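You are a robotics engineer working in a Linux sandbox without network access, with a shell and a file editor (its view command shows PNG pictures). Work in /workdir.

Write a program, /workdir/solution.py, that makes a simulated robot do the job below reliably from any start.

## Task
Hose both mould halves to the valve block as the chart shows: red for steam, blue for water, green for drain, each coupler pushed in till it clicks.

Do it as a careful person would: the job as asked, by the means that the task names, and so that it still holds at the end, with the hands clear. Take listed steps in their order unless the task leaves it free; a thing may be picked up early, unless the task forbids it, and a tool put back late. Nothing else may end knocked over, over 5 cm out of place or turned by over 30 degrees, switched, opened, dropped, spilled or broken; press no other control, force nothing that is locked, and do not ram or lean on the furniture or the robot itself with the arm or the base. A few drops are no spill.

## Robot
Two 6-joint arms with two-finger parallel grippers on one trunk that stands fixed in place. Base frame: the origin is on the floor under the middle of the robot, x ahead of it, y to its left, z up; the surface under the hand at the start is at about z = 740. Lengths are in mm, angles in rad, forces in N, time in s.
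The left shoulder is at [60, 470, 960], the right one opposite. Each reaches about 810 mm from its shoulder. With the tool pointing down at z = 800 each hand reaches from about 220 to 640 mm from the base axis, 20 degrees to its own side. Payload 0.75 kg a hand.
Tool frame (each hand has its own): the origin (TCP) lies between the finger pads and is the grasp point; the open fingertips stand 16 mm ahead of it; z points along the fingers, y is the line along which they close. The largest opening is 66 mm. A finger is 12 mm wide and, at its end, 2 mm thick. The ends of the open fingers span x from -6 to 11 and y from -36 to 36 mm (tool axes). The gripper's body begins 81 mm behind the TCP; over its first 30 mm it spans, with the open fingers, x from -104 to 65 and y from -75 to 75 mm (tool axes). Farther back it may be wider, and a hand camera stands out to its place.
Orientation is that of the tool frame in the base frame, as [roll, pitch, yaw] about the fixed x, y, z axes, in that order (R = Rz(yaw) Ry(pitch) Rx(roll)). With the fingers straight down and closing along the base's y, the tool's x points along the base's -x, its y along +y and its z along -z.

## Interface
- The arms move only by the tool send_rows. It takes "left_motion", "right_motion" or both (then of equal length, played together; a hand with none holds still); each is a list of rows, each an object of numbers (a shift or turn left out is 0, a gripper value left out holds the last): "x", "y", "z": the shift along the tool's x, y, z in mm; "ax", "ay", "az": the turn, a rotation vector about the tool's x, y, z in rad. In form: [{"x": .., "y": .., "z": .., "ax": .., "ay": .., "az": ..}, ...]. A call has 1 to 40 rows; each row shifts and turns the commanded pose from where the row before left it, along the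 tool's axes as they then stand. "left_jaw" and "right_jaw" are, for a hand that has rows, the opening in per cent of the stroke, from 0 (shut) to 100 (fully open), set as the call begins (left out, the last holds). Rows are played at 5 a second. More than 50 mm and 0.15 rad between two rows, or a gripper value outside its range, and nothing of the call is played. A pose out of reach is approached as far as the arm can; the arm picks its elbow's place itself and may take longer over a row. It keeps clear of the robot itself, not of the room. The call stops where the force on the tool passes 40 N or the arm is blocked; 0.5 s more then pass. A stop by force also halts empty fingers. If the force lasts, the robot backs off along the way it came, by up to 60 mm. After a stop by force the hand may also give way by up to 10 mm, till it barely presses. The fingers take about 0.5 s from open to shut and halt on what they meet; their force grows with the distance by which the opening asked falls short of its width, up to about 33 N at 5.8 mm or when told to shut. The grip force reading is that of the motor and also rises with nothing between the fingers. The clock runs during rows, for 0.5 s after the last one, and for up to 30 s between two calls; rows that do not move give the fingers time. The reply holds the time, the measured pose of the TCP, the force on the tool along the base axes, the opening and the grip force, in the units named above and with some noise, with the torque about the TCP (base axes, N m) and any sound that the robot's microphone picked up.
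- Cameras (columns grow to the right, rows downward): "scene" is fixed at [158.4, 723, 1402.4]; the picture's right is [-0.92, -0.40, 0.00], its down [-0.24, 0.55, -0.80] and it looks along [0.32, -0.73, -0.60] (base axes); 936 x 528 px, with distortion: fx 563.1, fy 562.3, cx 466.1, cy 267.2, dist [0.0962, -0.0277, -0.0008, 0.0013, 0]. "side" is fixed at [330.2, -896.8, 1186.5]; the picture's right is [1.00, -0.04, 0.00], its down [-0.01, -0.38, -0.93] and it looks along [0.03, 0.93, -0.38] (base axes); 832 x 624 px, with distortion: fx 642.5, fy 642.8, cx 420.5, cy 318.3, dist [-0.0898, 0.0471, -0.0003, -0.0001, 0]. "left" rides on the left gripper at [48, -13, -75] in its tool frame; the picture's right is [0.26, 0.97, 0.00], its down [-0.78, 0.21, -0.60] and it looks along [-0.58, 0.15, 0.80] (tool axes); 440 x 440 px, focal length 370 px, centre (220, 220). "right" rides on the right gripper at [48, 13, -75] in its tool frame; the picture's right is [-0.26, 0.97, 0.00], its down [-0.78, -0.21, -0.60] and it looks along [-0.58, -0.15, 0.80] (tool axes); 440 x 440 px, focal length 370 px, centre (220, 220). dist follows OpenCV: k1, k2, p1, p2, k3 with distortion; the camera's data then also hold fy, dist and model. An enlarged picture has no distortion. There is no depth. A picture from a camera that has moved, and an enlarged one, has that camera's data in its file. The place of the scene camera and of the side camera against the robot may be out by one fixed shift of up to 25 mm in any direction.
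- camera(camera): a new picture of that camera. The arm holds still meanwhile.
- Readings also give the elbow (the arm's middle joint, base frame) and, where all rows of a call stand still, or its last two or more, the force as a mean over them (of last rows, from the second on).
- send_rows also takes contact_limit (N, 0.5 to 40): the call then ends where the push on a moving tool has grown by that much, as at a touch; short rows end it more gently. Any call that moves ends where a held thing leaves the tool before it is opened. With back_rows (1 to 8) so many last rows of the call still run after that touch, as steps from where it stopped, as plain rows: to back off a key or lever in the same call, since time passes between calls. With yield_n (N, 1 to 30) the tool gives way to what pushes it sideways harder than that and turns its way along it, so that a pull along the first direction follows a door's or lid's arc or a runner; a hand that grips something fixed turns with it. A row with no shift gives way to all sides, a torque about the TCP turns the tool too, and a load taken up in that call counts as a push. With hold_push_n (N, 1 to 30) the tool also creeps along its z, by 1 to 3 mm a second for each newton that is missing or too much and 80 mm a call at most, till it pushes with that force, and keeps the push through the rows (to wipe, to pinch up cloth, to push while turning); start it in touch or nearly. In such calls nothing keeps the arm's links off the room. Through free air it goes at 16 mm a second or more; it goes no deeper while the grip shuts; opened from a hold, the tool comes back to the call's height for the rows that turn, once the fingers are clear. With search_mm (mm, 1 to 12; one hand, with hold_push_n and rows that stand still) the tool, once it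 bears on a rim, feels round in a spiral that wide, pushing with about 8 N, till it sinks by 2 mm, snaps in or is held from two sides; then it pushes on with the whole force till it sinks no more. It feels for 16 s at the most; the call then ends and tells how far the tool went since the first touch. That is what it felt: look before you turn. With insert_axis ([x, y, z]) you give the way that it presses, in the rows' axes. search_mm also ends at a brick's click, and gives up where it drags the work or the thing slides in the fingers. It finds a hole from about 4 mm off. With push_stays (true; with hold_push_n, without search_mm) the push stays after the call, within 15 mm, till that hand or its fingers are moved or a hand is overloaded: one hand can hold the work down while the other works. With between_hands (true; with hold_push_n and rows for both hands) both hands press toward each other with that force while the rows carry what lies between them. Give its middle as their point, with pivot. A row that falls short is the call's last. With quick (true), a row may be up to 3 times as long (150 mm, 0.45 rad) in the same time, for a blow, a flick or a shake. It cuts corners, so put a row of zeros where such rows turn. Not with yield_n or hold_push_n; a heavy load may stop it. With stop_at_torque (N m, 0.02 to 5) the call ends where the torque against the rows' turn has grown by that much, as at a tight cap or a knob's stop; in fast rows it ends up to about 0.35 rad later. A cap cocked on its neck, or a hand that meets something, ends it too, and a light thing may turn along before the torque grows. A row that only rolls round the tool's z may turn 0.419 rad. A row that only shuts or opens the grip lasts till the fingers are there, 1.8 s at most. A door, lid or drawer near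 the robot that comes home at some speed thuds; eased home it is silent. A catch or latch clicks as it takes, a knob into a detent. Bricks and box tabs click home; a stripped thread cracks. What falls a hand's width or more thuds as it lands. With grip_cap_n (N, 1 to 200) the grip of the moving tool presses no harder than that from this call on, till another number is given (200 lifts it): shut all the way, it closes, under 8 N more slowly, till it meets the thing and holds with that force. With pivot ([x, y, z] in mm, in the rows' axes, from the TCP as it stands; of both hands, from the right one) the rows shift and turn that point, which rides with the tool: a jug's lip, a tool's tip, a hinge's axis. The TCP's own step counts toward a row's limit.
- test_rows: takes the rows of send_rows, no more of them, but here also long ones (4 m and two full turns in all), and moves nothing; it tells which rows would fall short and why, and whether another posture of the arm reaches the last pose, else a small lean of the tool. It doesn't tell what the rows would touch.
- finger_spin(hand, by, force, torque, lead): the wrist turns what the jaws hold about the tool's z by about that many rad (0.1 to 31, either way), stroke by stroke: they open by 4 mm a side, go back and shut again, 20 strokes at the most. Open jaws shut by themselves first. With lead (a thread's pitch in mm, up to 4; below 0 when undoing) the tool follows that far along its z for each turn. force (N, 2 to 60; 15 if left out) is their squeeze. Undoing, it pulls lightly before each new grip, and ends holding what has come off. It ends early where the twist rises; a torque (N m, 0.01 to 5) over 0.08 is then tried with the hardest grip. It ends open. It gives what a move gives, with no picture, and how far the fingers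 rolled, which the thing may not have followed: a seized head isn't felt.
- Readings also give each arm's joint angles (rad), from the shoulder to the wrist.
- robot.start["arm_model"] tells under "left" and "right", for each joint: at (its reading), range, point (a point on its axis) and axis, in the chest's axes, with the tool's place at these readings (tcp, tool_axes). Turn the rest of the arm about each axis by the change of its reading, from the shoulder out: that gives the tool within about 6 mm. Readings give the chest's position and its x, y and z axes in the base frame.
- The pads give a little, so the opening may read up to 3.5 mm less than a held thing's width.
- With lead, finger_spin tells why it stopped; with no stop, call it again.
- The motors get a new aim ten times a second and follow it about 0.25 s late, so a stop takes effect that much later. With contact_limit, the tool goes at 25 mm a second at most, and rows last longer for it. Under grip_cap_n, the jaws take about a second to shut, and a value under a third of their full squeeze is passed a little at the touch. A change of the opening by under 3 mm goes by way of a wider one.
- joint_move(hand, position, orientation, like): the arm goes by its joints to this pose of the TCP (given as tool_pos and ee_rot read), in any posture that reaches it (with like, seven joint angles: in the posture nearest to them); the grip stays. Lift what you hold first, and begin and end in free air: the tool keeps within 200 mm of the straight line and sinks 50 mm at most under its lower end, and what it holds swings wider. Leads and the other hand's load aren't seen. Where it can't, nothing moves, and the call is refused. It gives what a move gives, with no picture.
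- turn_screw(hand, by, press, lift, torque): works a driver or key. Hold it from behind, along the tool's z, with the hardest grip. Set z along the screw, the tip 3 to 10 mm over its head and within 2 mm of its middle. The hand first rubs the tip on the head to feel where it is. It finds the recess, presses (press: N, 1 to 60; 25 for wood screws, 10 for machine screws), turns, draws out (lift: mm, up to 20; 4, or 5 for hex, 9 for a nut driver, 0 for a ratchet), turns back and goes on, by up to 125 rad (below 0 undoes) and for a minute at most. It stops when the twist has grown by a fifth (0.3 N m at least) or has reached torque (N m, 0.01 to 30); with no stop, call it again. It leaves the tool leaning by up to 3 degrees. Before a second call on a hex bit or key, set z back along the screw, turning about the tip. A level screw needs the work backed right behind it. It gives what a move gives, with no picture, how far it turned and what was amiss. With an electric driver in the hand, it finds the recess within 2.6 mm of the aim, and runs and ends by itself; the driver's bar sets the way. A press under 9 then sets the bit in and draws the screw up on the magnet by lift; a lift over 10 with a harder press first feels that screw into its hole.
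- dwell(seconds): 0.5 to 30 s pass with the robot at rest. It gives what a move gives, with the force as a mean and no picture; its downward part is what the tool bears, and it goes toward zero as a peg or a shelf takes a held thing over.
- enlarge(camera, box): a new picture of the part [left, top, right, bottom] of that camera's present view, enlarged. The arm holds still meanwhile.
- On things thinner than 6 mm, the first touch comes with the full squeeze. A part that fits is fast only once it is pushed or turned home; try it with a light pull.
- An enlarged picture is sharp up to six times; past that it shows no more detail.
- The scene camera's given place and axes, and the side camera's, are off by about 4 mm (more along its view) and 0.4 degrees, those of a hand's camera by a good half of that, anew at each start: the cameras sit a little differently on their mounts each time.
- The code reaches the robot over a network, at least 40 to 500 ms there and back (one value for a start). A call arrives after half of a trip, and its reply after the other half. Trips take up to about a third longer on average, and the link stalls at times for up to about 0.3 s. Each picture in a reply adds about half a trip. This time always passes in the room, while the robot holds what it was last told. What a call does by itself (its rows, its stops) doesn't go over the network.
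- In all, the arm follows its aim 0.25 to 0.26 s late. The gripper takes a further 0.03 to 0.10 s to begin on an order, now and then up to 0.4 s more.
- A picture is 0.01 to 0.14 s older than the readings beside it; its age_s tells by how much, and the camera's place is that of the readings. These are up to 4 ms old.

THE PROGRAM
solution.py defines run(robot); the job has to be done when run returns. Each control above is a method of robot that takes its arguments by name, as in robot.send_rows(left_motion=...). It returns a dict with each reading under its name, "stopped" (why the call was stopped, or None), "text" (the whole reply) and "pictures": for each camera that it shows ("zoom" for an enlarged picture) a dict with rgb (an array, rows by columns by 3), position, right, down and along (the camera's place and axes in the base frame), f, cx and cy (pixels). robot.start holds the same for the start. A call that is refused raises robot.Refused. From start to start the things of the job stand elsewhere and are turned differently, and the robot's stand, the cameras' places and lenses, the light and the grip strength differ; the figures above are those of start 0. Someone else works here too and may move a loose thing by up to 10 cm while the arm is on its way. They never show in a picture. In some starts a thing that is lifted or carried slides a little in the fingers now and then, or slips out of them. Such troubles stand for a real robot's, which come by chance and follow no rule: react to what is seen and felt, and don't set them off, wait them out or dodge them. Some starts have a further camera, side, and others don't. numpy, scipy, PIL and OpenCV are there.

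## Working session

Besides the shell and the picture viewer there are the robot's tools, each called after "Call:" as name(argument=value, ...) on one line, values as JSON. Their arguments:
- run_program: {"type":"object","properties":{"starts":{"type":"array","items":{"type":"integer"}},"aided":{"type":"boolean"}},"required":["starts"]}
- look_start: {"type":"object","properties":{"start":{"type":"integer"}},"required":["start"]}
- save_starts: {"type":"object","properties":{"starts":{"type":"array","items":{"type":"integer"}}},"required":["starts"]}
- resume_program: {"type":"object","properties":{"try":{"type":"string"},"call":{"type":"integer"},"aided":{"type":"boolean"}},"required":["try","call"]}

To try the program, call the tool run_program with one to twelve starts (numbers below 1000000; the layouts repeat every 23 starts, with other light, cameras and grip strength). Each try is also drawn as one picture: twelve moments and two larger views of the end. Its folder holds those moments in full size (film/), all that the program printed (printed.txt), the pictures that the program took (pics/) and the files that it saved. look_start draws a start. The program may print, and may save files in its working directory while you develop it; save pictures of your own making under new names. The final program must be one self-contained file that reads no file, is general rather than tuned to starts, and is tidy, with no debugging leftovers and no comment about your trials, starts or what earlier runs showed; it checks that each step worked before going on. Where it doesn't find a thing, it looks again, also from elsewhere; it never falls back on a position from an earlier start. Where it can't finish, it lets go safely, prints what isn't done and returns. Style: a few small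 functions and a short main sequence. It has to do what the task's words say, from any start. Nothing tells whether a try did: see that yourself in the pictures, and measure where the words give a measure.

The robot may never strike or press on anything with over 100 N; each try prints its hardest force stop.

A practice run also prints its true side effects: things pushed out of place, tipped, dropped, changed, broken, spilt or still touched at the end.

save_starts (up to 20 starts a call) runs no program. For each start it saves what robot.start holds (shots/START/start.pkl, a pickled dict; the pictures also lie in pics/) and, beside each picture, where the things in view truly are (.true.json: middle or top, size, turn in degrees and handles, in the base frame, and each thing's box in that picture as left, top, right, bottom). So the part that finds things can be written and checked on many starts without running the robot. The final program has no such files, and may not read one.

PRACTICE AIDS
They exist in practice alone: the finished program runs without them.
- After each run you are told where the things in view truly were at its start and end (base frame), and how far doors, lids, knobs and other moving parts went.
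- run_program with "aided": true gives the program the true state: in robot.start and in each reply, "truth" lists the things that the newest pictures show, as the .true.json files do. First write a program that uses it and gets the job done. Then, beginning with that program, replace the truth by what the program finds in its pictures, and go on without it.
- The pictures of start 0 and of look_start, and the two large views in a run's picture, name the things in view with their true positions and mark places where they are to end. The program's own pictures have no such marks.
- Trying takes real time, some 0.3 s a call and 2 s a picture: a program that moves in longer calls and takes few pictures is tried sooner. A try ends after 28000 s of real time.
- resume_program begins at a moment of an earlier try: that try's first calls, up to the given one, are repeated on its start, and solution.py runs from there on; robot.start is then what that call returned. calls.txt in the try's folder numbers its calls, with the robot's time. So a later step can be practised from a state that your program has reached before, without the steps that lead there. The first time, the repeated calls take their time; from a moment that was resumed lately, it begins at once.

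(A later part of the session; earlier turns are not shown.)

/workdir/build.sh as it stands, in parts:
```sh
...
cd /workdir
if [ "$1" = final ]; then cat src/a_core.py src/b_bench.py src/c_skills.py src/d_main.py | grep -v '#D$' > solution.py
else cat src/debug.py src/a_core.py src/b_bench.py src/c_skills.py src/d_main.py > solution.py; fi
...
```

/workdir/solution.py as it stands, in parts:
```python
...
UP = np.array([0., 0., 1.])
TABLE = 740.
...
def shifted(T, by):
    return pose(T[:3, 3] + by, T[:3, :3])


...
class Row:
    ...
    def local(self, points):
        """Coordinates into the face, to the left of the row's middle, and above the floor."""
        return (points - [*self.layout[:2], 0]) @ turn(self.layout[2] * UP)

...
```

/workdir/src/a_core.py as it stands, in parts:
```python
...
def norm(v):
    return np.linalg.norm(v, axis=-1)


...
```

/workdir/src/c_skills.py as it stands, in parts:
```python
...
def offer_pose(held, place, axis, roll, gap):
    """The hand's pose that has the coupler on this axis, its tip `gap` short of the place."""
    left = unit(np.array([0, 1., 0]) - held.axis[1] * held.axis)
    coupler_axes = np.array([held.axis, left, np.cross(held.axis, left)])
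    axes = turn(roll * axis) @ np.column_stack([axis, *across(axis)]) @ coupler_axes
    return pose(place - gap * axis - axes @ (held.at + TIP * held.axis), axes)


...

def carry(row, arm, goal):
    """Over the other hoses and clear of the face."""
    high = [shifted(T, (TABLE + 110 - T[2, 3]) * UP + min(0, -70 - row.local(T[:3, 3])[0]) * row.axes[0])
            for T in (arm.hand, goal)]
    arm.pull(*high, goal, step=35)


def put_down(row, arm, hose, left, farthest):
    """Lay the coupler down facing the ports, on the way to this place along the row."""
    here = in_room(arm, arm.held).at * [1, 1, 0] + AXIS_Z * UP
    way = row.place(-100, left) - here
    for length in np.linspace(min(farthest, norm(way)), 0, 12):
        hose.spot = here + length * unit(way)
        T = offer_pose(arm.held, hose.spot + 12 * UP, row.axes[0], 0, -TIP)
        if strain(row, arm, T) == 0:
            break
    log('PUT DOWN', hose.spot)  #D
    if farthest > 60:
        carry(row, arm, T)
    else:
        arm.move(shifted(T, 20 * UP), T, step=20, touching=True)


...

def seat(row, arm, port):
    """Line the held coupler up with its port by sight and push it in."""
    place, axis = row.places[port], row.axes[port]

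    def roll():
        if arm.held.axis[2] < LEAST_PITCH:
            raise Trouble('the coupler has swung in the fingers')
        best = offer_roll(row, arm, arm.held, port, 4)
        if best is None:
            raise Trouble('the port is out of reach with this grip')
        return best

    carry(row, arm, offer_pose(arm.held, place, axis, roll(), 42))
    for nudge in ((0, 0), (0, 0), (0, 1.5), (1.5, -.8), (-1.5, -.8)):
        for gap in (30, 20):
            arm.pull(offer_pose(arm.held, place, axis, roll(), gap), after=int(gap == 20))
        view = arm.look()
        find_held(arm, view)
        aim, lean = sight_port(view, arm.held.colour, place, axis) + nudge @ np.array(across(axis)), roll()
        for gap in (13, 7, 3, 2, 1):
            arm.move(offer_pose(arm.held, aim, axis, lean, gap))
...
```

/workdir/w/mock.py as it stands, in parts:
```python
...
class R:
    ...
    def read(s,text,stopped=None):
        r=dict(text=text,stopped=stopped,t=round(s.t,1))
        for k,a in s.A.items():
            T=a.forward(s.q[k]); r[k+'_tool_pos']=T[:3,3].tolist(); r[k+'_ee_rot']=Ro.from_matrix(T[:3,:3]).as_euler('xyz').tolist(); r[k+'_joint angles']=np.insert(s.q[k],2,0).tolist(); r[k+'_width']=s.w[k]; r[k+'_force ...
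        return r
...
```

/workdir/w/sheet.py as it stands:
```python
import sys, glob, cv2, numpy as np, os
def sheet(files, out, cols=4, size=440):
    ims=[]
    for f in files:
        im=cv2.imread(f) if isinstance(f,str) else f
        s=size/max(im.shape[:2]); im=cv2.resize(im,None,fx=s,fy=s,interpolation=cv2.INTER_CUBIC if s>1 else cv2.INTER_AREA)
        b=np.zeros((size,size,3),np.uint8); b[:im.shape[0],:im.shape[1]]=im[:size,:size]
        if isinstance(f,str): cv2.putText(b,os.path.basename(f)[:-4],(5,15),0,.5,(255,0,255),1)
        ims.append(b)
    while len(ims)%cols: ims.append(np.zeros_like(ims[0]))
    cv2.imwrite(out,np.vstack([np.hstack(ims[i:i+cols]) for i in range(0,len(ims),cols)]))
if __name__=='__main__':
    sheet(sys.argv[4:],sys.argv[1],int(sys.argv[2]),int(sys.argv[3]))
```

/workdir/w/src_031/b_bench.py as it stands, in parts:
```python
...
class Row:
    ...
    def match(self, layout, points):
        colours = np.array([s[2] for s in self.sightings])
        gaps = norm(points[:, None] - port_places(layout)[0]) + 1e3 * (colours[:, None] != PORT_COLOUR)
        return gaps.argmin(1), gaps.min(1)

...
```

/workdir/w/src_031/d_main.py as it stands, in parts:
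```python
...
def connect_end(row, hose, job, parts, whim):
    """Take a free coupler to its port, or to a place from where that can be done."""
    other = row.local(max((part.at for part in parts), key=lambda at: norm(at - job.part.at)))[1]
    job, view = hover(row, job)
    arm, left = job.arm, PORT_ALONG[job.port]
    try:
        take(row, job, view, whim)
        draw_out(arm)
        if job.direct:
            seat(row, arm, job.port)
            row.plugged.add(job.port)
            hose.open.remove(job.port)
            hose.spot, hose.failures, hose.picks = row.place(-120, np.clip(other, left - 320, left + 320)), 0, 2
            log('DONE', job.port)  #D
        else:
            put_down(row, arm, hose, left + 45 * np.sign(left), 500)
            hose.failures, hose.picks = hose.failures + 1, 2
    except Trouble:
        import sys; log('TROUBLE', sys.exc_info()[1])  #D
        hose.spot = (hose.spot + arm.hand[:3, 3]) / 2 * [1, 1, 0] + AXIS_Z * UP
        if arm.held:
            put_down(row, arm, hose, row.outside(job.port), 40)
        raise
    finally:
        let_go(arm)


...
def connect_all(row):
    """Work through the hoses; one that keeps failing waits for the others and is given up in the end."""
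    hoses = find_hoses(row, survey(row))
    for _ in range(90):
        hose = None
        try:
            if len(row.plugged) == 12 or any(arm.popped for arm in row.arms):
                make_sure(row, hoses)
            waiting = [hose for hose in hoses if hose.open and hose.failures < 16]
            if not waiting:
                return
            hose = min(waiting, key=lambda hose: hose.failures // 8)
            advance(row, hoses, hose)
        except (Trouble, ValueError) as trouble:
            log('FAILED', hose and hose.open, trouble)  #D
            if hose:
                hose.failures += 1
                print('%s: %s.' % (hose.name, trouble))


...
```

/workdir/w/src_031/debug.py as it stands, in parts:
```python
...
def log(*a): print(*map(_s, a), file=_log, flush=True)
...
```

```bash
cd /workdir && for r in 404 428 451; do echo == $r; grep -n "^PLAN\|^DONE\|^FAILED\|^HOSE GRIP\|^sight hose\|^hose colour\|^find held\|^   grip\|PUT DOWN\|POSTP\|^STATE" runs/032_start$r/log.txt | awk -v r=$r '{print}' | grep -B9 -A3 FAILED | cut -c1-170 | tail -42; done
```

```text
== 404
946:   grip 1.87 7.04
971:DONE 3
977:PLAN left 0 <R [452.3 338.4 749.5] [0.63, 0.78, 0.0] q0.43> 0.35 [0, 0.15, -0.15, 0.30, -0.30] True 0.08
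978:STATE 2 True [0.00] [-114.73  260.96  749.5 ] True 0
1001:find held <R [-1.7  1.1 13.8] [-0.95, 0.01, 0.32] q0.46> was <R [ 2.4  0.  10. ] [-0.94, 0.0, 0.34] q0.78> covered 0.00 0.84
1003:   grip -3.45 12.72
1010:find held <R [-3.5  1.6 16.4] [-0.98, 0.02, 0.21] q0.59> was <R [-1.7  1.1 13.8] [-0.95, 0.01, 0.32] q0.46> covered 0.00 0.96
1012:   grip -5.23 15.27
1014:PUT DOWN [491.62 419.71 749.5 ]
1019:FAILED [0] the coupler has slid in the fingers
1023:PLAN left 0 <R [507.7 341.8 749.5] [0.85, 0.53, 0.0] q0.72> 0.35 [0, 0.15, -0.15, 0.30, -0.30] True 0.58
1024:STATE 1 True [0.04] [-59.36 264.76 749.5 ] False 0
1028:HOSE GRIP left 2.84 [453.1 309.6 757.5] [ 0.  0. -1.] 42.00
1033:sight hose 14 0 0.74
1044:hose colour 0.00 0.44
1048:FAILED [0] the fingers did not close on the hose
1052:PLAN left 0 <R [507.5 342.2 749.5] [0.86, 0.51, 0.0] q0.52> 0.35 [0, 0.15, -0.15, 0.30, -0.30] True 0.66
1053:STATE 0 True [0.23] [-59.53 265.13 749.5 ] False 1
1057:HOSE GRIP left 2.70 [452.99 309.39 757.5 ] [ 0.  0. -1.] 42.00
1062:sight hose 8 0 0.74
1073:hose colour 0.17 0.83
1077:FAILED [0] the fingers did not close on the hose
1081:PLAN left 0 <R [501.9 348.6 749.5] [0.77, 0.64, 0.0] q0.67> 0.35 [0, 0.15, -0.15, 0.30, -0.30] True 1.48
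1082:STATE 0 True [0.12] [-65.22 271.53 749.5 ] False 2
1086:HOSE GRIP left 2.67 [435.08 297.1  757.5 ] [ 0.  0. -1.] 63.00
1091:sight hose 28 1 0.65
1094:FAILED [0] the hose is not where it was
1098:PLAN left 0 <R [501.4 348.8 749.5] [0.77, 0.64, 0.0] q0.74> 0.35 [0, 0.15, -0.15, 0.30, -0.30] True 1.25
1099:STATE 0 True [0.12] [-65.67 271.75 749.5 ] False 3
1124:find held <R [ 6.   0.5 10.6] [-0.94, -0.02, 0.35] q0.62> was <R [ 5.7  0.  10.4] [-0.94, 0.0, 0.34] q0.80> covered 0.00 0.81
== 428
14:PLAN right 6 <R [ 376.4 -141.5  749.5] [0.99, -0.14, 0.0] q0.67> 0.45 [0, 0.15, -0.15, 0.30, -0.30] True -0.64
15:STATE 1 True [0.01, 0.00] [-193.83 -220.03  749.5 ] True 0
56:FAILED [6, 9] something is in the way of the fingers
60:PLAN right 6 <R [ 373.6 -166.   749.5] [0.99, -0.16, 0.0] q0.70> 0.45 [0, 0.15, -0.15, 0.30, -0.30] True -0.50
61:STATE 0 True [0.08, 0.11] [-196.59 -244.56  749.5 ] False 0
66:HOSE GRIP right 0.96 [ 213.88 -142.76  758.3 ] [-0.47 -0.1  -0.88] 224.00
--
767:   grip 0.17 4.83
774:find held <G [-1.3 -0.6  5.6] [-0.97, 0.04, 0.25] q0.57> was <G [-0.7 -0.7  4.8] [-0.97, 0.04, 0.26] q0.57> covered 0.00 0.92
776:   grip -0.63 5.41
811:DONE 2
817:PLAN left 1 <B [468.1 183.1 749.5] [0.84, -0.54, 0.0] q0.75> 0.35 [0, 0.15, -0.15, 0.30, -0.30] True -1.41
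818:STATE 0 True [0.00, 0.22] [-103.62  104.99  749.5 ] False 0
823:HOSE GRIP left 0.16 [296.29 262.2  757.5 ] [ 0.  0. -1.] 189.00
828:sight hose 6 1 0.80
841:hose colour 0.08 0.33
845:FAILED [1, 4] the fingers did not close on the hose
849:PLAN left 1 <B [476.8 177.3 749.5] [0.84, -0.55, 0.0] q0.73> 0.35 [0, 0.15, -0.15, 0.30] True -0.93
850:STATE 0 True [0.00, 0.21] [-94.86  99.27 749.5 ] False 1
855:HOSE GRIP left 0.13 [305.1  256.48 757.5 ] [ 0.  0. -1.] 189.00
== 451
14:PLAN right 6 <R [ 375.9 -139.8  749.5] [0.99, -0.14, 0.0] q0.57> 0.45 [0, 0.15, -0.15, 0.30, -0.30] True -0.62
15:STATE 1 True [0.00, 0.01] [-193.45 -219.06  749.5 ] True 0
46:find held <R [ 4.2  1.4 14.8] [-0.91, 0.01, 0.42] q0.59> was <R [ 7.8 -0.  12.2] [-0.9, -0.0, 0.44] q0.52> covered 0.00 0.86
48:   grip 0.91 15.23
50:PUT DOWN [ 383.76 -181.9   749.5 ]
55:FAILED [6, 9] the coupler has slid in the fingers
59:PLAN right 6 <R [ 377.4 -183.9  749.5] [1.0, -0.09, 0.0] q0.44> 0.45 [0, 0.15, -0.15, 0.30, -0.30] True -0.03
60:STATE 0 True [0.19, 0.07] [-191.81 -263.17  749.5 ] False 0
65:HOSE GRIP right 0.90 [ 224.67 -240.5   758.3 ] [-0.4   0.26 -0.88] 224.00
--
754:   grip 5.87 5.92
761:find held <G [5.3 0.9 3.4] [-0.94, 0.02, 0.34] q0.56> was <G [4.8 1.1 3.9] [-0.94, 0.02, 0.34] q0.56> covered 0.00 0.89
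763:   grip 6.51 5.56
794:DONE 2
800:PLAN left 1 <B [467.7 183.5 749.5] [0.84, -0.54, 0.0] q0.72> 0.35 [0, 0.15, -0.15, 0.30, -0.30] True -1.42
801:STATE 0 True [0.00, 0.20] [-103.16  104.67  749.5 ] False 0
806:HOSE GRIP left 0.13 [296.28 263.26 757.5 ] [ 0.  0. -1.] 189.00
811:sight hose 8 2 0.79
826:hose colour 0.00 0.33
830:FAILED [1, 4] the fingers did not close on the hose
834:PLAN left 1 <B [473.4 180.1 749.5] [0.83, -0.55, 0.0] q0.69> 0.35 [0, 0.15, -0.15, 0.30] True -1.06
835:STATE 0 True [0.00, 0.19] [-97.39 101.32 749.5 ] False 1
840:HOSE GRIP left 0.13 [302.01 259.15 757.5 ] [ 0.  0. -1.] 189.00
```

```bash
cd /workdir/runs/031_start403/pics && python3 ../../../w/sheet.py /tmp/s.jpg 6 260 $(ls *_left.png | tail -40 | head -36)
```

```text
(no output)
```

View /tmp/s.jpg

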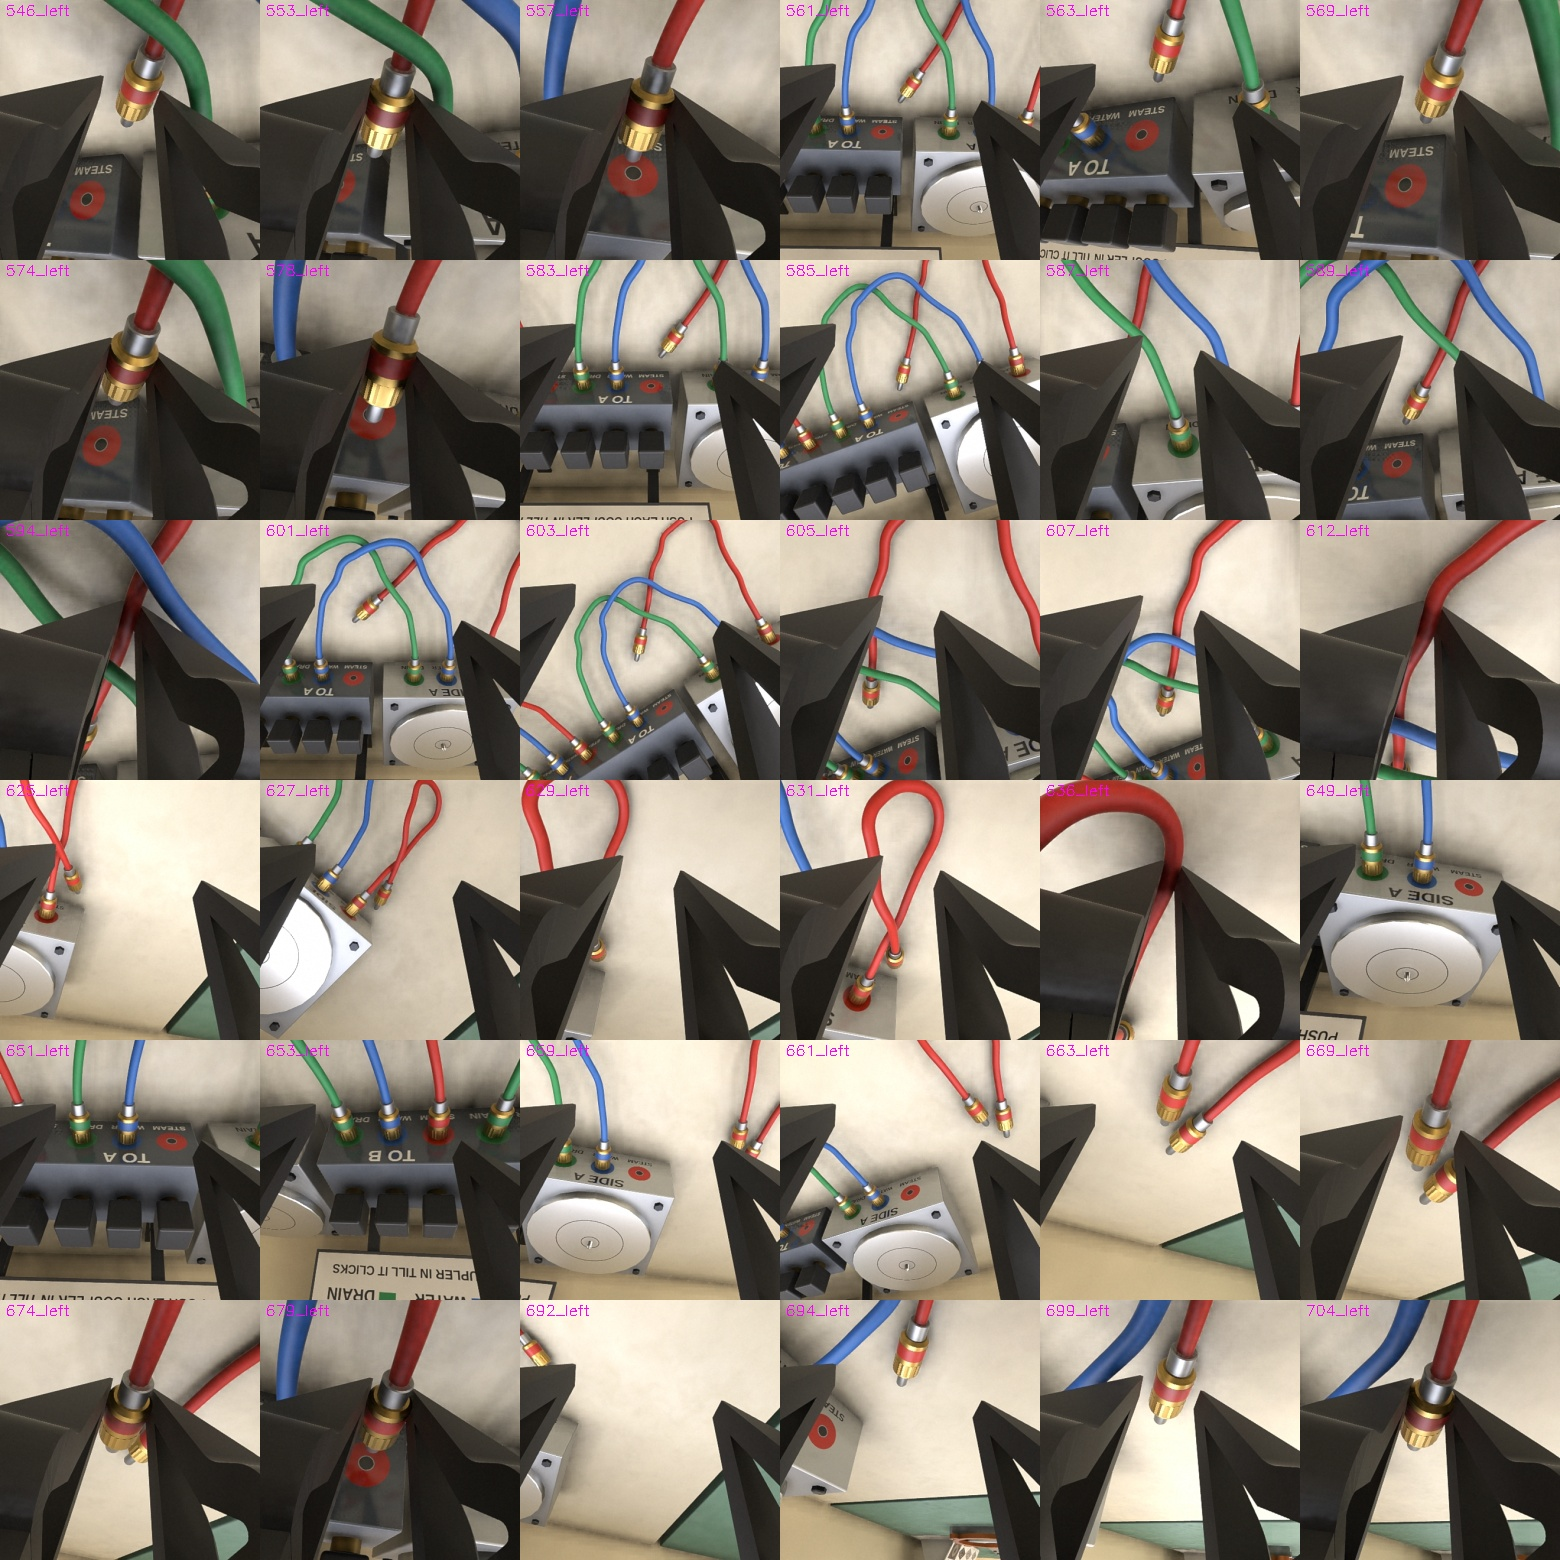

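```bash
cd /workdir && grep -c "pop" runs/02[0-7]*/log.txt runs/03[02]*/log.txt | grep -v ":0"; ls runs/02[0-7]*/log.txt runs/03[02]*/log.txt | wc -l; grep -h -B6 "pop" runs/02[0-7]*/log.txt runs/03[02]*/log.txt | grep -v "^   off" | cut -c1-190 | head -50; python3 - <<'E'
import glob,re,numpy as np
A=[310, 260, 210, 118, 72, 26, -26, -72, -118, -210, -260, -310.]
d=[]
for f in sorted(glob.glob('runs/02[2-7]*/log.txt')+glob.glob('runs/03[02]*/log.txt')):
    port=None;loc=None
    for l in open(f):
        m=re.match(r'PLAN \w+ (\d+)',l)
        if m: port=int(m[1])
        m=re.match(r'STATE .*\] \[(.*?)\]',l)
        if m: loc=np.array(m[1].split(),float)
        if l.startswith('held <'): d.append((abs(loc[1]-A[port]),np.hypot(loc[1]-A[port],max(0,-loc[0]-60))))
d=np.array(d); print(len(d)); print(np.histogram(d[:,1],[0,30,60,90,120,200,900]))
E
```

```text
runs/021_start145/log.txt:1
runs/021_start159/log.txt:2
runs/021_start160/log.txt:1
runs/022_start173/log.txt:1
75
l t 958.60 at [470.9 441.2 787.8] lag [-71  -2 -38 -42 -15  31] F [-30.8 -10.6   4.7] w 16.20
   tip [ 3.43 -8.3  -1.82] angle [-1.69 -0.42]
l t 959.40 at [470.1 438.2 787.6] lag [-7  0  0 -6 -3  6] F [-7.7 -3.   3.4] w 16.20
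NO CLICK
l t 961.10 at [458.4 441.6 790.7] lag [-64 -20  14 -33   4  17] F [  6.3 -11.9  -7.5] w 16.20
l t 962.00 at [442.3 460.3 793.5] lag [-11 -17  18 -11  12  15] F [ 8.2 -2.8 -6.4] w 16.60 heard: pop
--
l t 662.90 at [403.3 248.5 760. ] lag [ 8  5 -2  4  1 -2] F [-6.8  5.3  4.3] w 25.70
l t 664.20 at [403.2 247.4 759.5] lag [ 4  3 -2  8  4 -1] F [-5.3  4.5  4. ] w 4.70
hose colour 1.00 1.00
PIC 102 gripped
l t 665.70 at [373.2 250.3 774.8] lag [  4 -16   4   6  22   7] F [ 7.3 -3.4 -5. ] w 4.70 heard: pop
--
l t 804.00 at [382.3 435.1 756.4] lag [5 6 7 1 5 0] F [-1.2  0.2  6.4] w 26.00
l t 805.40 at [382.9 432.9 756.3] lag [ 0  5  7 -3  9  2] F [ 0.4 -0.5  5.2] w 6.20
hose colour 1.00 1.00
PIC 131 gripped
l t 806.90 at [368.6 435.6 781.5] lag [10 -7 22  5 26  5] F [ 7.3  1.  -3.8] w 6.20 heard: pop
--
r t 975.90 at [ 395.9 -197.7  757.9] lag [ -1  -3  -4  33  21 -12] F [1.1 0.5 2.9] w 6.30
hose colour 1.00 1.00
PIC 145 gripped
r t 977.70 at [ 385.5 -205.9  780. ] lag [ 36 -20   6  50  40  -4] F [15.1  2.8 -4.9] w 6.50
r t 979.30 at [ 362.1 -191.5  828.5] lag [ 20 -31 -22  45  38 -17] F [  9.6  -0.8 -12.3] w 6.30 heard: pop
--
FAILED [11] a move was stopped
l t 789.40 at [463.1 137.2 820.1] lag [ 153 -310   88   59  192 -238] F [-3.7  3.2 -1.6] w 65.50 stopped in row 3 (left hand): the force on the tool passed its limit at 40 N (the readings ar
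RESYNC
FAILED [11] a move was stopped
l t 792.50 at [ 300.4  439.8 1001.3] lag [  6  -6   6 -10  11  16] F [ 5.5 -2.   1.6] w 65.50 heard: pop
634
(array([  4,  35, 212,  60,  43, 280]), array([  0,  30,  60,  90, 120, 200, 900]))
```

```bash
cd /workdir/runs/032_start428 && sed -n 819,846p log.txt | cut -c1-170; n=$(sed -n 819,846p log.txt | grep "^PIC" | awk '{printf "k%03d_%s.jpg ",$2,$3}'); m=$(sed -n 802,831p ../032_start451/log.txt | grep "^PIC" | awk '{printf "../032_start451/k%03d_%s.jpg ",$2,$3}'); python3 ../../w/sheet.py /tmp/s.jpg 5 320 $n $m
```

```text
l t 408.80 at [ 339.6  197.5 1006.3] lag [-3 -1  1  4 -1 -9] F [-8.8  6.8 -2.9] w 65.90
   off [1.6 1.2 6.5] [-0.8 -0.6 -0.3]
PIC 72 hose
PIC 73 hose
HOSE GRIP left 0.16 [296.29 262.2  757.5 ] [ 0.  0. -1.] 189.00
l t 413.00 at [312.9 254.5 841.8] lag [ -5 -10   6   4   5 -10] F [ 5.5 -5.6 -1.4] w 25.90
   off [-1.6  4.7 -0.7] [ 0.  -0.4  0.1]
l t 414.10 at [276.7 276.  844.4] lag [-1  3 -4 15  6 -8] F [ 6.1 -4.1 -1.7] w 25.90
   off [-1.4  1.4  1.9] [-0.  -0.4 -0.1]
sight hose 6 1 0.80
PIC 74 sight
PIC 75 sight
askew -1.56
l t 415.20 at [295.7 265.7 795.9] lag [ 7 14 -9  4 10  7] F [-0.1 -0.3  3.1] w 25.90
   off [-0.1  4.2 -3.6] [0.1 0.7 0.1]
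l t 416.00 at [294.  261.6 781.6] lag [ 7 11 -9  6  7 -2] F [-1.3  1.4  3.2] w 25.90
   off [-1.8  0.1 -0.9] [0.4 0.1 0.2]
l t 417.60 at [296.3 259.7 764.8] lag [ -4  30  -1  16 -24 -20] F [-7.8  6.7 28.1] w 27.40
   off [ 0.5 -1.9  7.3] [0.2 0.  0.2]
l t 418.30 at [295.5 259.8 766. ] lag [ -1  -4  -1   4 -11  -8] F [-2.6  2.7  5.8] w 26.60
   off [-0.3 -1.7  2.2] [0.1 0.5 0.3]
l t 419.50 at [297.7 258.1 766.3] lag [ 0 -2 -1  3  2 -7] F [-0.5  1.   1. ] w 0.00
hose colour 0.08 0.33
PIC 76 gripped
l t 421.60 at [301.6 253.1 892.5] lag [ -3 -12 -14   6  10  -4] F [-0.3  1.3 -4.7] w 30.00
   off [ 2.5 -5.3  2.5] [-0.5 -0.2 -0.3]
FAILED [1, 4] the fingers did not close on the hose
l t 425.00 at [376.5 167.9 949.8] lag [ 7  1  0  2 -4  7] F [-7.   8.2 -1.9] w 65.90
```

View /tmp/s.jpg

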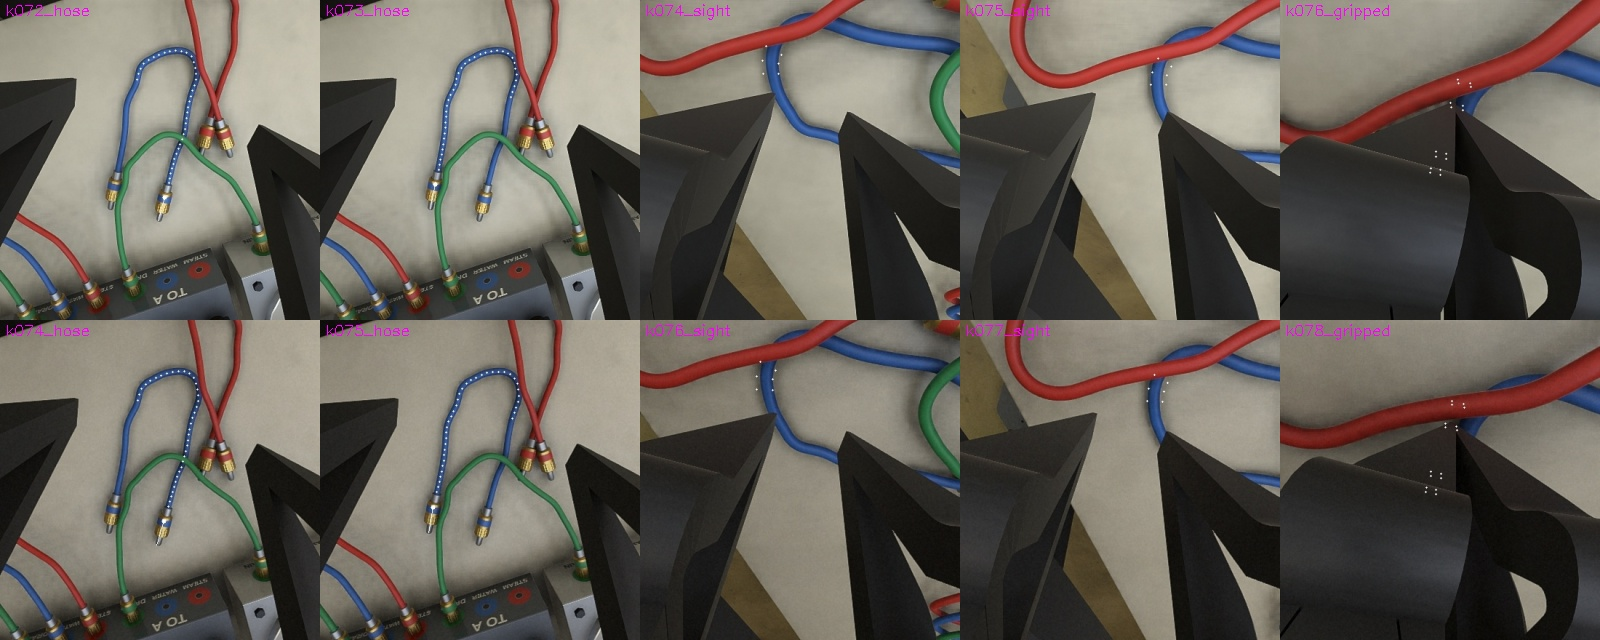

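```bash
cd /workdir && python3 - <<'E'
p='src/c_skills.py'; s=open(p).read()
old='''def carry(row, arm, goal):
    """Over the other hoses and clear of the face."""
    high = [shifted(T, (TABLE + 110 - T[2, 3]) * UP + min(0, -70 - row.local(T[:3, 3])[0]) * row.axes[0])
'''
new='''def carry(row, arm, hose, goal):
    """Over the other hoses and clear of the face; after a failure only just over them, as the hose may run under."""
    level = TABLE + (72 if hose.failures % 2 else 110)
    high = [shifted(T, (level - T[2, 3]) * UP + min(0, -70 - row.local(T[:3, 3])[0]) * row.axes[0])
'''
assert old in s; s=s.replace(old,new)
s=s.replace("        carry(row, arm, T)\n","        carry(row, arm, hose, T)\n")
s=s.replace("    carry(row, arm, offer_pose(","    carry(row, arm, hose, offer_pose(")
s=s.replace("def seat(row, arm, port):","def seat(row, arm, hose, port):")
open(p,'w').write(s)
p='src/d_main.py'; s=open(p).read()
s=s.replace("seat(row, arm, job.port)","seat(row, arm, hose, job.port)").replace("range(90)","range(120)").replace("hose.failures < 16","hose.failures < 24")
open(p,'w').write(s)
E
diff -r src w/src_031; ./build.sh && timeout 500 python3 w/mock.py 2 2>&1 | tail -2; sed -i 's/(72 if hose.failures % 2 else 110)/72/' solution.py; grep -n "level = TABLE" solution.py
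```

```text
diff -r src/c_skills.py w/src_031/c_skills.py
394,397c394,396
< def carry(row, arm, hose, goal):
<     """Over the other hoses and clear of the face; after a failure only just over them, as the hose may run under."""
<     level = TABLE + (72 if hose.failures % 2 else 110)
<     high = [shifted(T, (level - T[2, 3]) * UP + min(0, -70 - row.local(T[:3, 3])[0]) * row.axes[0])
---
> def carry(row, arm, goal):
>     """Over the other hoses and clear of the face."""
>     high = [shifted(T, (TABLE + 110 - T[2, 3]) * UP + min(0, -70 - row.local(T[:3, 3])[0]) * row.axes[0])
413c412
<         carry(row, arm, hose, T)
---
>         carry(row, arm, T)
641c640
< def seat(row, arm, hose, port):
---
> def seat(row, arm, port):
653c652
<     carry(row, arm, hose, offer_pose(arm.held, place, axis, roll(), 42))
---
>     carry(row, arm, offer_pose(arm.held, place, axis, roll(), 42))
diff -r src/d_main.py w/src_031/d_main.py
14c14
<             seat(row, arm, hose, job.port)
---
>             seat(row, arm, job.port)
95c95
<     for _ in range(120):
---
>     for _ in range(90):
100c100
<             waiting = [hose for hose in hoses if hose.open and hose.failures < 24]
---
>             waiting = [hose for hose in hoses if hose.open and hose.failures < 16]
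1491 solution.py

ports [0, 1, 2, 3, 4, 5, 6, 7, 8, 9, 10, 11] colours ok True robot t 493 real 19
1050:    level = TABLE + 72
```

Call:
run_program(starts=[403,404,426,427,434,435])

```text
start 403: the program ran to its end; ended at 667 s after 536 calls; force stops 0; side effects: none; picture: runs/033_start403/film.png
truly, at the start (base frame, mm): green hose middle [387.0, 450.0, 745.0]; green coupler middle [469.0, 539.0, 749.0], turned -60.0 degrees; green coupler middle [505.0, 476.0, 749.0], turned -60.0 degrees; red hose middle [288.0, 322.0, 745.0]; red coupler middle [394.0, 378.0, 749.0], turned -80.0 degrees; red coupler middle [407.0, 307.0, 749.0], turned -80.0 degrees; blue hose middle [377.0, 130.0, 745.0]; blue coupler middle [415.0, 249.0, 749.0], turned -36.0 degrees; blue coupler middle [491.0, 182.0, 750.0], turned -48.0 degrees; green hose middle [436.0, 192.0, 764.0]; green coupler middle [519.0, 130.0, 750.0], turned 65.0 degrees; green coupler middle [506.0, 102.0, 751.0], turned 23.0 degrees; blue hose middle [279.0, -67.0, 745.0]; blue coupler middle [391.0, -23.0, 749.0], turned -86.0 degrees; blue coupler middle [397.0, -94.0, 749.0], turned -86.0 degrees; red hose middle [305.0, -262.0, 745.0]
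truly, at the end (base frame, mm): green hose middle [449.0, 247.0, 766.0]; green coupler middle [556.0, 340.0, 780.0], turned -89.0 degrees; green coupler middle [556.0, 156.0, 780.0], turned -91.0 degrees; red hose middle [449.0, 342.0, 769.0]; red coupler middle [556.0, 439.0, 780.0], turned -88.0 degrees; red coupler middle [556.0, 248.0, 780.0], turned -91.0 degrees; blue hose middle [449.0, 293.0, 768.0]; blue coupler middle [556.0, 389.0, 780.0], turned -87.0 degrees; blue coupler middle [556.0, 202.0, 780.0], turned -91.0 degrees; green hose middle [449.0, -84.0, 775.0]; green coupler middle [556.0, -180.0, 780.0], turned 89.0 degrees; green coupler middle [556.0, 12.0, 780.0], turned 91.0 degrees; blue hose middle [449.0, -36.0, 768.0]; blue coupler middle [556.0, 57.0, 780.0], turned -87.0 degrees; blue coupler middle [556.0, -129.0, 780.0], turned -91.0 degrees; red hose middle [449.0, 12.0, 765.0]
red hose A: the coupler is not where it was.

start 404: the program ran to its end; ended at 611 s after 516 calls; force stops 0; side effects: none; picture: runs/033_start404/film.png
truly, at the start (base frame, mm): green hose middle [261.0, 473.0, 745.0]; green coupler middle [379.0, 447.0, 749.0], turned -120.0 degrees; green coupler middle [343.0, 384.0, 749.0], turned -120.0 degrees; red hose middle [299.0, 241.0, 745.0]; red coupler middle [393.0, 316.0, 749.0], turned -69.0 degrees; red coupler middle [419.0, 249.0, 749.0], turned -69.0 degrees; blue hose middle [379.0, 96.0, 745.0]; blue coupler middle [479.0, 162.0, 749.0], turned -74.0 degrees; blue coupler middle [500.0, 93.0, 749.0], turned -74.0 degrees; green hose middle [333.0, -5.0, 745.0]; green coupler middle [447.0, 39.0, 749.0], turned -85.0 degrees; green coupler middle [447.0, -32.0,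 749.0], turned -85.0 degrees; blue hose middle [349.0, -136.0, 745.0]; blue coupler middle [453.0, -77.0, 749.0], turned -78.0 degrees; blue coupler middle [469.0, -147.0, 749.0], turned -78.0 degrees; red hose middle [313.0, -316.0, 745.0]
truly, at the end (base frame, mm): green hose middle [449.0, 197.0, 764.0]; green coupler middle [556.0, 289.0, 780.0], turned -89.0 degrees; green coupler middle [556.0, 107.0, 780.0], turned -92.0 degrees; red hose middle [449.0, 294.0, 769.0]; red coupler middle [556.0, 390.0, 780.0], turned -89.0 degrees; red coupler middle [556.0, 199.0, 780.0], turned -91.0 degrees; blue hose middle [449.0, 244.0, 766.0]; blue coupler middle [556.0, 339.0, 780.0], turned -88.0 degrees; blue coupler middle [556.0, 152.0, 780.0], turned -91.0 degrees; green hose middle [449.0, -134.0, 768.0]; green coupler middle [556.0, -38.0, 780.0], turned -89.0 degrees; green coupler middle [556.0, -230.0, 780.0], turned -91.0 degrees; blue hose middle [449.0, -84.0, 767.0]; blue coupler middle [556.0, 7.0, 780.0], turned -88.0 degrees; blue coupler middle [556.0, -179.0, 780.0], turned -92.0 degrees; red hose middle [448.0, -38.0, 766.0]

start 426: the program ran to its end; ended at 698 s after 540 calls; force stops 0; side effects: none; picture: runs/033_start426/film.png
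truly, at the start (base frame, mm): green hose middle [387.0, 450.0, 745.0]; green coupler middle [469.0, 539.0, 749.0], turned -60.0 degrees; green coupler middle [505.0, 476.0, 749.0], turned -60.0 degrees; red hose middle [288.0, 322.0, 745.0]; red coupler middle [394.0, 378.0, 749.0], turned -80.0 degrees; red coupler middle [407.0, 307.0, 749.0], turned -80.0 degrees; blue hose middle [377.0, 130.0, 745.0]; blue coupler middle [415.0, 249.0, 749.0], turned -36.0 degrees; blue coupler middle [491.0, 182.0, 750.0], turned -48.0 degrees; green hose middle [436.0, 192.0, 764.0]; green coupler middle [519.0, 130.0, 750.0], turned 65.0 degrees; green coupler middle [506.0, 102.0, 751.0], turned 23.0 degrees; blue hose middle [279.0, -67.0, 745.0]; blue coupler middle [391.0, -23.0, 749.0], turned -86.0 degrees; blue coupler middle [397.0, -94.0, 749.0], turned -86.0 degrees; red hose middle [305.0, -262.0, 745.0]
truly, at the end (base frame, mm): green hose middle [449.0, 246.0, 764.0]; green coupler middle [556.0, 340.0, 780.0], turned -89.0 degrees; green coupler middle [556.0, 157.0, 780.0], turned -92.0 degrees; red hose middle [449.0, 343.0, 768.0]; red coupler middle [556.0, 439.0, 780.0], turned -88.0 degrees; red coupler middle [556.0, 249.0, 780.0], turned -91.0 degrees; blue hose middle [449.0, 294.0, 765.0]; blue coupler middle [556.0, 389.0, 780.0], turned -88.0 degrees; blue coupler middle [556.0, 202.0, 780.0], turned -91.0 degrees; green hose middle [449.0, -84.0, 775.0]; green coupler middle [556.0, -180.0, 780.0], turned 90.0 degrees; green coupler middle [556.0, 11.0, 780.0], turned 91.0 degrees; blue hose middle [449.0, -36.0, 767.0]; blue coupler middle [556.0, 57.0, 780.0], turned -88.0 degrees; blue coupler middle [556.0, -130.0, 780.0], turned -91.0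 degrees; red hose middle [449.0, 12.0, 765.0]

start 427: the program ran to its end; ended at 569 s after 473 calls; force stops 0; side effects: none; picture: runs/033_start427/film.png
truly, at the start (base frame, mm): green hose middle [261.0, 473.0, 745.0]; green coupler middle [378.0, 447.0, 749.0], turned -120.0 degrees; green coupler middle [343.0, 384.0, 749.0], turned -120.0 degrees; red hose middle [299.0, 241.0, 745.0]; red coupler middle [393.0, 316.0, 749.0], turned -69.0 degrees; red coupler middle [419.0, 249.0, 749.0], turned -69.0 degrees; blue hose middle [379.0, 96.0, 745.0]; blue coupler middle [479.0, 162.0, 749.0], turned -74.0 degrees; blue coupler middle [500.0, 93.0, 749.0], turned -74.0 degrees; green hose middle [333.0, -5.0, 745.0]; green coupler middle [447.0, 39.0, 749.0], turned -85.0 degrees; green coupler middle [447.0, -32.0, 749.0], turned -85.0 degrees; blue hose middle [349.0, -136.0, 745.0]; blue coupler middle [453.0, -76.0, 749.0], turned -78.0 degrees; blue coupler middle [469.0, -147.0, 749.0], turned -78.0 degrees; red hose middle [313.0, -316.0, 745.0]
truly, at the end (base frame, mm): green hose middle [449.0, 197.0, 764.0]; green coupler middle [556.0, 290.0, 780.0], turned -89.0 degrees; green coupler middle [556.0, 107.0, 780.0], turned -91.0 degrees; red hose middle [449.0, 293.0, 768.0]; red coupler middle [556.0, 390.0, 780.0], turned -89.0 degrees; red coupler middle [556.0, 199.0, 780.0], turned -91.0 degrees; blue hose middle [449.0, 243.0, 766.0]; blue coupler middle [556.0, 339.0, 780.0], turned -88.0 degrees; blue coupler middle [556.0, 152.0, 780.0], turned -91.0 degrees; green hose middle [450.0, -133.0, 768.0]; green coupler middle [556.0, -38.0, 780.0], turned -89.0 degrees; green coupler middle [556.0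, -229.0, 780.0], turned -91.0 degrees; blue hose middle [449.0, -85.0, 767.0]; blue coupler middle [556.0, 8.0, 780.0], turned -88.0 degrees; blue coupler middle [556.0, -179.0, 779.0], turned -91.0 degrees; red hose middle [448.0, -38.0, 767.0]

start 434: the program ran to its end; ended at 658 s after 488 calls; force stops 0; side effects: none; picture: runs/033_start434/film.png
truly, at the start (base frame, mm): green hose middle [403.0, 301.0, 745.0]; green coupler middle [481.0, 394.0, 750.0], turned -57.0 degrees; green coupler middle [520.0, 330.0, 749.0], turned -58.0 degrees; red hose middle [350.0, 331.0, 752.0]; red coupler middle [472.0, 339.0, 751.0], turned -106.0 degrees; red coupler middle [447.0, 253.0, 751.0], turned -112.0 degrees; blue hose middle [398.0, 123.0, 745.0]; blue coupler middle [519.0, 148.0, 749.0], turned -94.0 degrees; blue coupler middle [506.0, 76.0, 749.0], turned -93.0 degrees; green hose middle [321.0, 53.0, 745.0]; green coupler middle [438.0, 21.0, 749.0], turned -122.0 degrees; green coupler middle [398.0, -39.0, 749.0], turned -123.0 degrees; blue hose middle [358.0, -235.0, 745.0]; blue coupler middle [432.0, -140.0, 749.0], turned -55.0 degrees; blue coupler middle [473.0, -199.0, 749.0], turned -55.0 degrees; red hose middle [369.0, -432.0, 745.0]
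truly, at the end (base frame, mm): green hose middle [449.0, 147.0, 763.0]; green coupler middle [556.0, 240.0, 780.0], turned -88.0 degrees; green coupler middle [556.0, 57.0, 780.0], turned -92.0 degrees; red hose middle [449.0, 244.0, 768.0]; red coupler middle [556.0, 340.0, 780.0], turned -89.0 degrees; red coupler middle [556.0, 149.0, 780.0], turned -91.0 degrees; blue hose middle [449.0, 195.0, 765.0]; blue coupler middle [556.0, 290.0, 780.0], turned -88.0 degrees; blue coupler middle [556.0, 103.0, 780.0], turned -91.0 degrees; green hose middle [449.0, -185.0, 769.0]; green coupler middle [556.0, -88.0, 780.0], turned -88.0 degrees; green coupler middle [557.0, -279.0, 780.0], turned -91.0 degrees; blue hose middle [449.0, -135.0, 768.0]; blue coupler middle [556.0, -42.0, 780.0], turned -88.0 degrees; blue coupler middle [556.0, -229.0, 780.0], turned -91.0 degrees; red hose middle [448.0, -87.0, 769.0]

start 435: the program ran to its end; ended at 721 s after 508 calls; force stops 1, the hardest at 40 N; side effects: none; picture: runs/033_start435/film.png
truly, at the start (base frame, mm): green hose middle [277.0, 565.0, 745.0]; green coupler middle [392.0, 527.0, 749.0], turned -126.0 degrees; green coupler middle [350.0, 468.0, 749.0], turned -125.0 degrees; red hose middle [329.0, 362.0, 745.0]; red coupler middle [439.0, 411.0, 749.0], turned -83.0 degrees; red coupler middle [448.0, 340.0, 749.0], turned -83.0 degrees; blue hose middle [278.0, 182.0, 745.0]; blue coupler middle [383.0, 240.0, 749.0], turned -78.0 degrees; blue coupler middle [397.0, 169.0, 749.0], turned -78.0 degrees; green hose middle [301.0, 3.0, 745.0]; green coupler middle [398.0, 74.0, 749.0], turned -71.0 degrees; green coupler middle [421.0, 6.0, 749.0], turned -71.0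 degrees; blue hose middle [270.0, -134.0, 745.0]; blue coupler middle [348.0, -42.0, 749.0], turned -57.0 degrees; blue coupler middle [387.0, -103.0, 749.0], turned -57.0 degrees; red hose middle [366.0, -294.0, 745.0]
truly, at the end (base frame, mm): green hose middle [399.0, 247.0, 764.0]; green coupler middle [506.0, 339.0, 780.0], turned -88.0 degrees; green coupler middle [506.0, 157.0, 780.0], turned -92.0 degrees; red hose middle [399.0, 341.0, 771.0]; red coupler middle [506.0, 439.0, 780.0], turned -89.0 degrees; red coupler middle [506.0, 248.0, 780.0], turned -91.0 degrees; blue hose middle [399.0, 296.0, 767.0]; blue coupler middle [506.0, 389.0, 780.0], turned -88.0 degrees; blue coupler middle [506.0, 202.0, 780.0], turned -91.0 degrees; green hose middle [399.0, -84.0, 770.0]; green coupler middle [506.0, 11.0, 780.0], turned -88.0 degrees; green coupler middle [506.0, -180.0, 780.0], turned -91.0 degrees; blue hose middle [399.0, -35.0, 768.0]; blue coupler middle [506.0, 57.0, 780.0], turned -88.0 degrees; blue coupler middle [506.0, -129.0, 780.0], turned -91.0 degrees; red hose middle [399.0, 11.0, 766.0]
```

```bash
cd /workdir && python3 - <<'E'
import glob,re,numpy as np
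def stats(files):
    sw=[];sl=[];F=[]
    for f in files:
        cur=None
        for l in open(f):
            if l.startswith('PLAN'): cur=[];f_=[]
            m=re.match(r'find held <\w \[(.*?)\] \[(.*?)\]',l)
            if m and cur is not None:
                cur.append((np.array(m[1].split(),float),np.array(m[2].split(','),float)))
                if len(cur)==2:
                    sw.append(cur[1][1][2]-cur[0][1][2]); sl.append(np.linalg.norm((cur[1][0]-cur[0][0])[[0,2]])); F.append(max(f_ or [0]))
            m=re.match(r'[lr] t .* F \[(.*?)\]',l)
            if m and cur is not None and len(cur)==1: f_.append(np.linalg.norm(np.array(m[1].split(),float)))
    sw=np.array(sw);sl=np.array(sl)
    print(len(sw),'swing pct',np.percentile(sw,[0,2,5,10,50,95,100]).round(2),'share<-.08 %.3f'%(sw<-.08).mean(),'slide',np.percentile(sl,[50,90,98,100]).round(1),'F',np.percentile(F,[50,90,100]).round(1))
stats(glob.glob('runs/02[67]*/log.txt')+glob.glob('runs/03[02]*/log.txt'))
stats(glob.glob('runs/033*/log.txt'))
E
grep -B14 -A8 "passed its limit" runs/033_start435/log.txt | cut -c1-170; grep -B8 FAILED runs/033_start403/log.txt | cut -c1-170
```

```text
460 swing pct [-0.8  -0.12 -0.1  -0.05 -0.01  0.01  0.03] share<-.08 0.067 slide [0.6 1.6 2.9 4. ] F [ 9.9 14.5 17. ]
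72 swing pct [-0.12 -0.05 -0.04 -0.03 -0.01  0.01  0.02] share<-.08 0.014 slide [0.7 1.8 4.3 6. ] F [10.4 14.9 18.2]
   off [1.2 2.6 1.1] [ 0.2 -0.1  0.1]
r t 179.60 at [ 395.3 -294.6  786.2] lag [ -4  10  11 -19   6  20] F [2.  0.7 2.6] w 1.60
   off [-0.8 -0.6 -1.4] [-0.2  0.2  0. ]
r t 180.60 at [ 399.2 -293.6  778.2] lag [ -9   6  -1 -22   1  20] F [-4.8 -3.6  3.2] w 1.60
   off [0.3 2.5 0. ] [-0.1 -0.   0.1]
r t 181.70 at [ 395.7 -301.2  777.6] lag [ -8 -14  13 -16   3  16] F [ 4.9  4.2 -4.3] w 1.60
   off [-0.8 -1.9 -0.6] [-0.2  0.   0. ]
r t 183.10 at [ 395.3 -302.   777.7] lag [ -6 -12   9 -14   6  12] F [ 4.1  3.7 -3.8] w 25.50
close <B [ 401.8 -303.3  749.9] [0.8, -0.6, 0.01] q0.79> <B [ 401.2 -303.7  750.2] [0.8, -0.59, -0.0] q0.75>
PIC 26 close
r t 184.60 at [ 399.  -301.5  770.9] lag [ -5  11  -6 -17   4  10] F [-5.5 -2.1  2.6] w 25.50
   off [0.2 0.4 1.1] [ 0.5  0.  -0.5]
r t 186.10 at [ 402.8 -303.2  759.1] lag [ -7  15  -6 -26   5  15] F [-11.1  -3.6  12.4] w 26.00
   off [0.5 1.3 1.5] [ 0.2 -0.3  0. ]
r t 187.10 at [ 404.2 -303.4  759.2] lag [ -7  13  -4 -17   5  19] F [2.1 0.6 0.2] w 17.40 stopped in row 1 (right hand): the force on the tool passed its limit at 40 N (
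RESYNC
held <B [ 5.1 -2.   7.7] [-0.94, -0.01, 0.35] q0.75>
r t 188.90 at [ 384.5 -296.9  783.5] lag [  6 -15   0  -4  -2  -8] F [ 2.4  1.6 -5.2] w 17.40
   off [-5.1 -4.1 -3.7] [-0.5  0.9 -0.8]
find held <B [3.7 0.2 8.8] [-0.94, 0.01, 0.33] q0.65> was <B [ 5.1 -0.   7.7] [-0.94, -0.0, 0.35] q0.75> covered 0.00 0.91
PIC 27 held
   grip 3.20 9.81
r t 192.90 at [441.8  52.2 785. ] lag [  3   5  -6  11  -8 -11] F [-3.5 -3.   2.8] w 17.40
   off [ 2.  -0.6  4.3] [-0.3 -0.8  0.2]
PIC 108 over
PLAN left 0 <R [474.4 386.7 749.5] [0.77, 0.63, 0.0] q0.59> 0.35 [0, 0.15, -0.15, 0.30, -0.30] True 0.03
STATE 2 True [0.18] [-94.87 257.38 749.5 ] True 0
l t 619.00 at [457.2 370.8 824. ] lag [  2   5  -3  -4 -12   5] F [-6.   3.7  2. ] w 65.50
   off [ 0.6 -1.4  0.7] [ 0.1  0.1 -0.2]
close <R [474.4 386.7 749.5] [0.77, 0.63, 0.0] q0.59> None
PIC 109 close
FAILED [0] the coupler is not where it was
```

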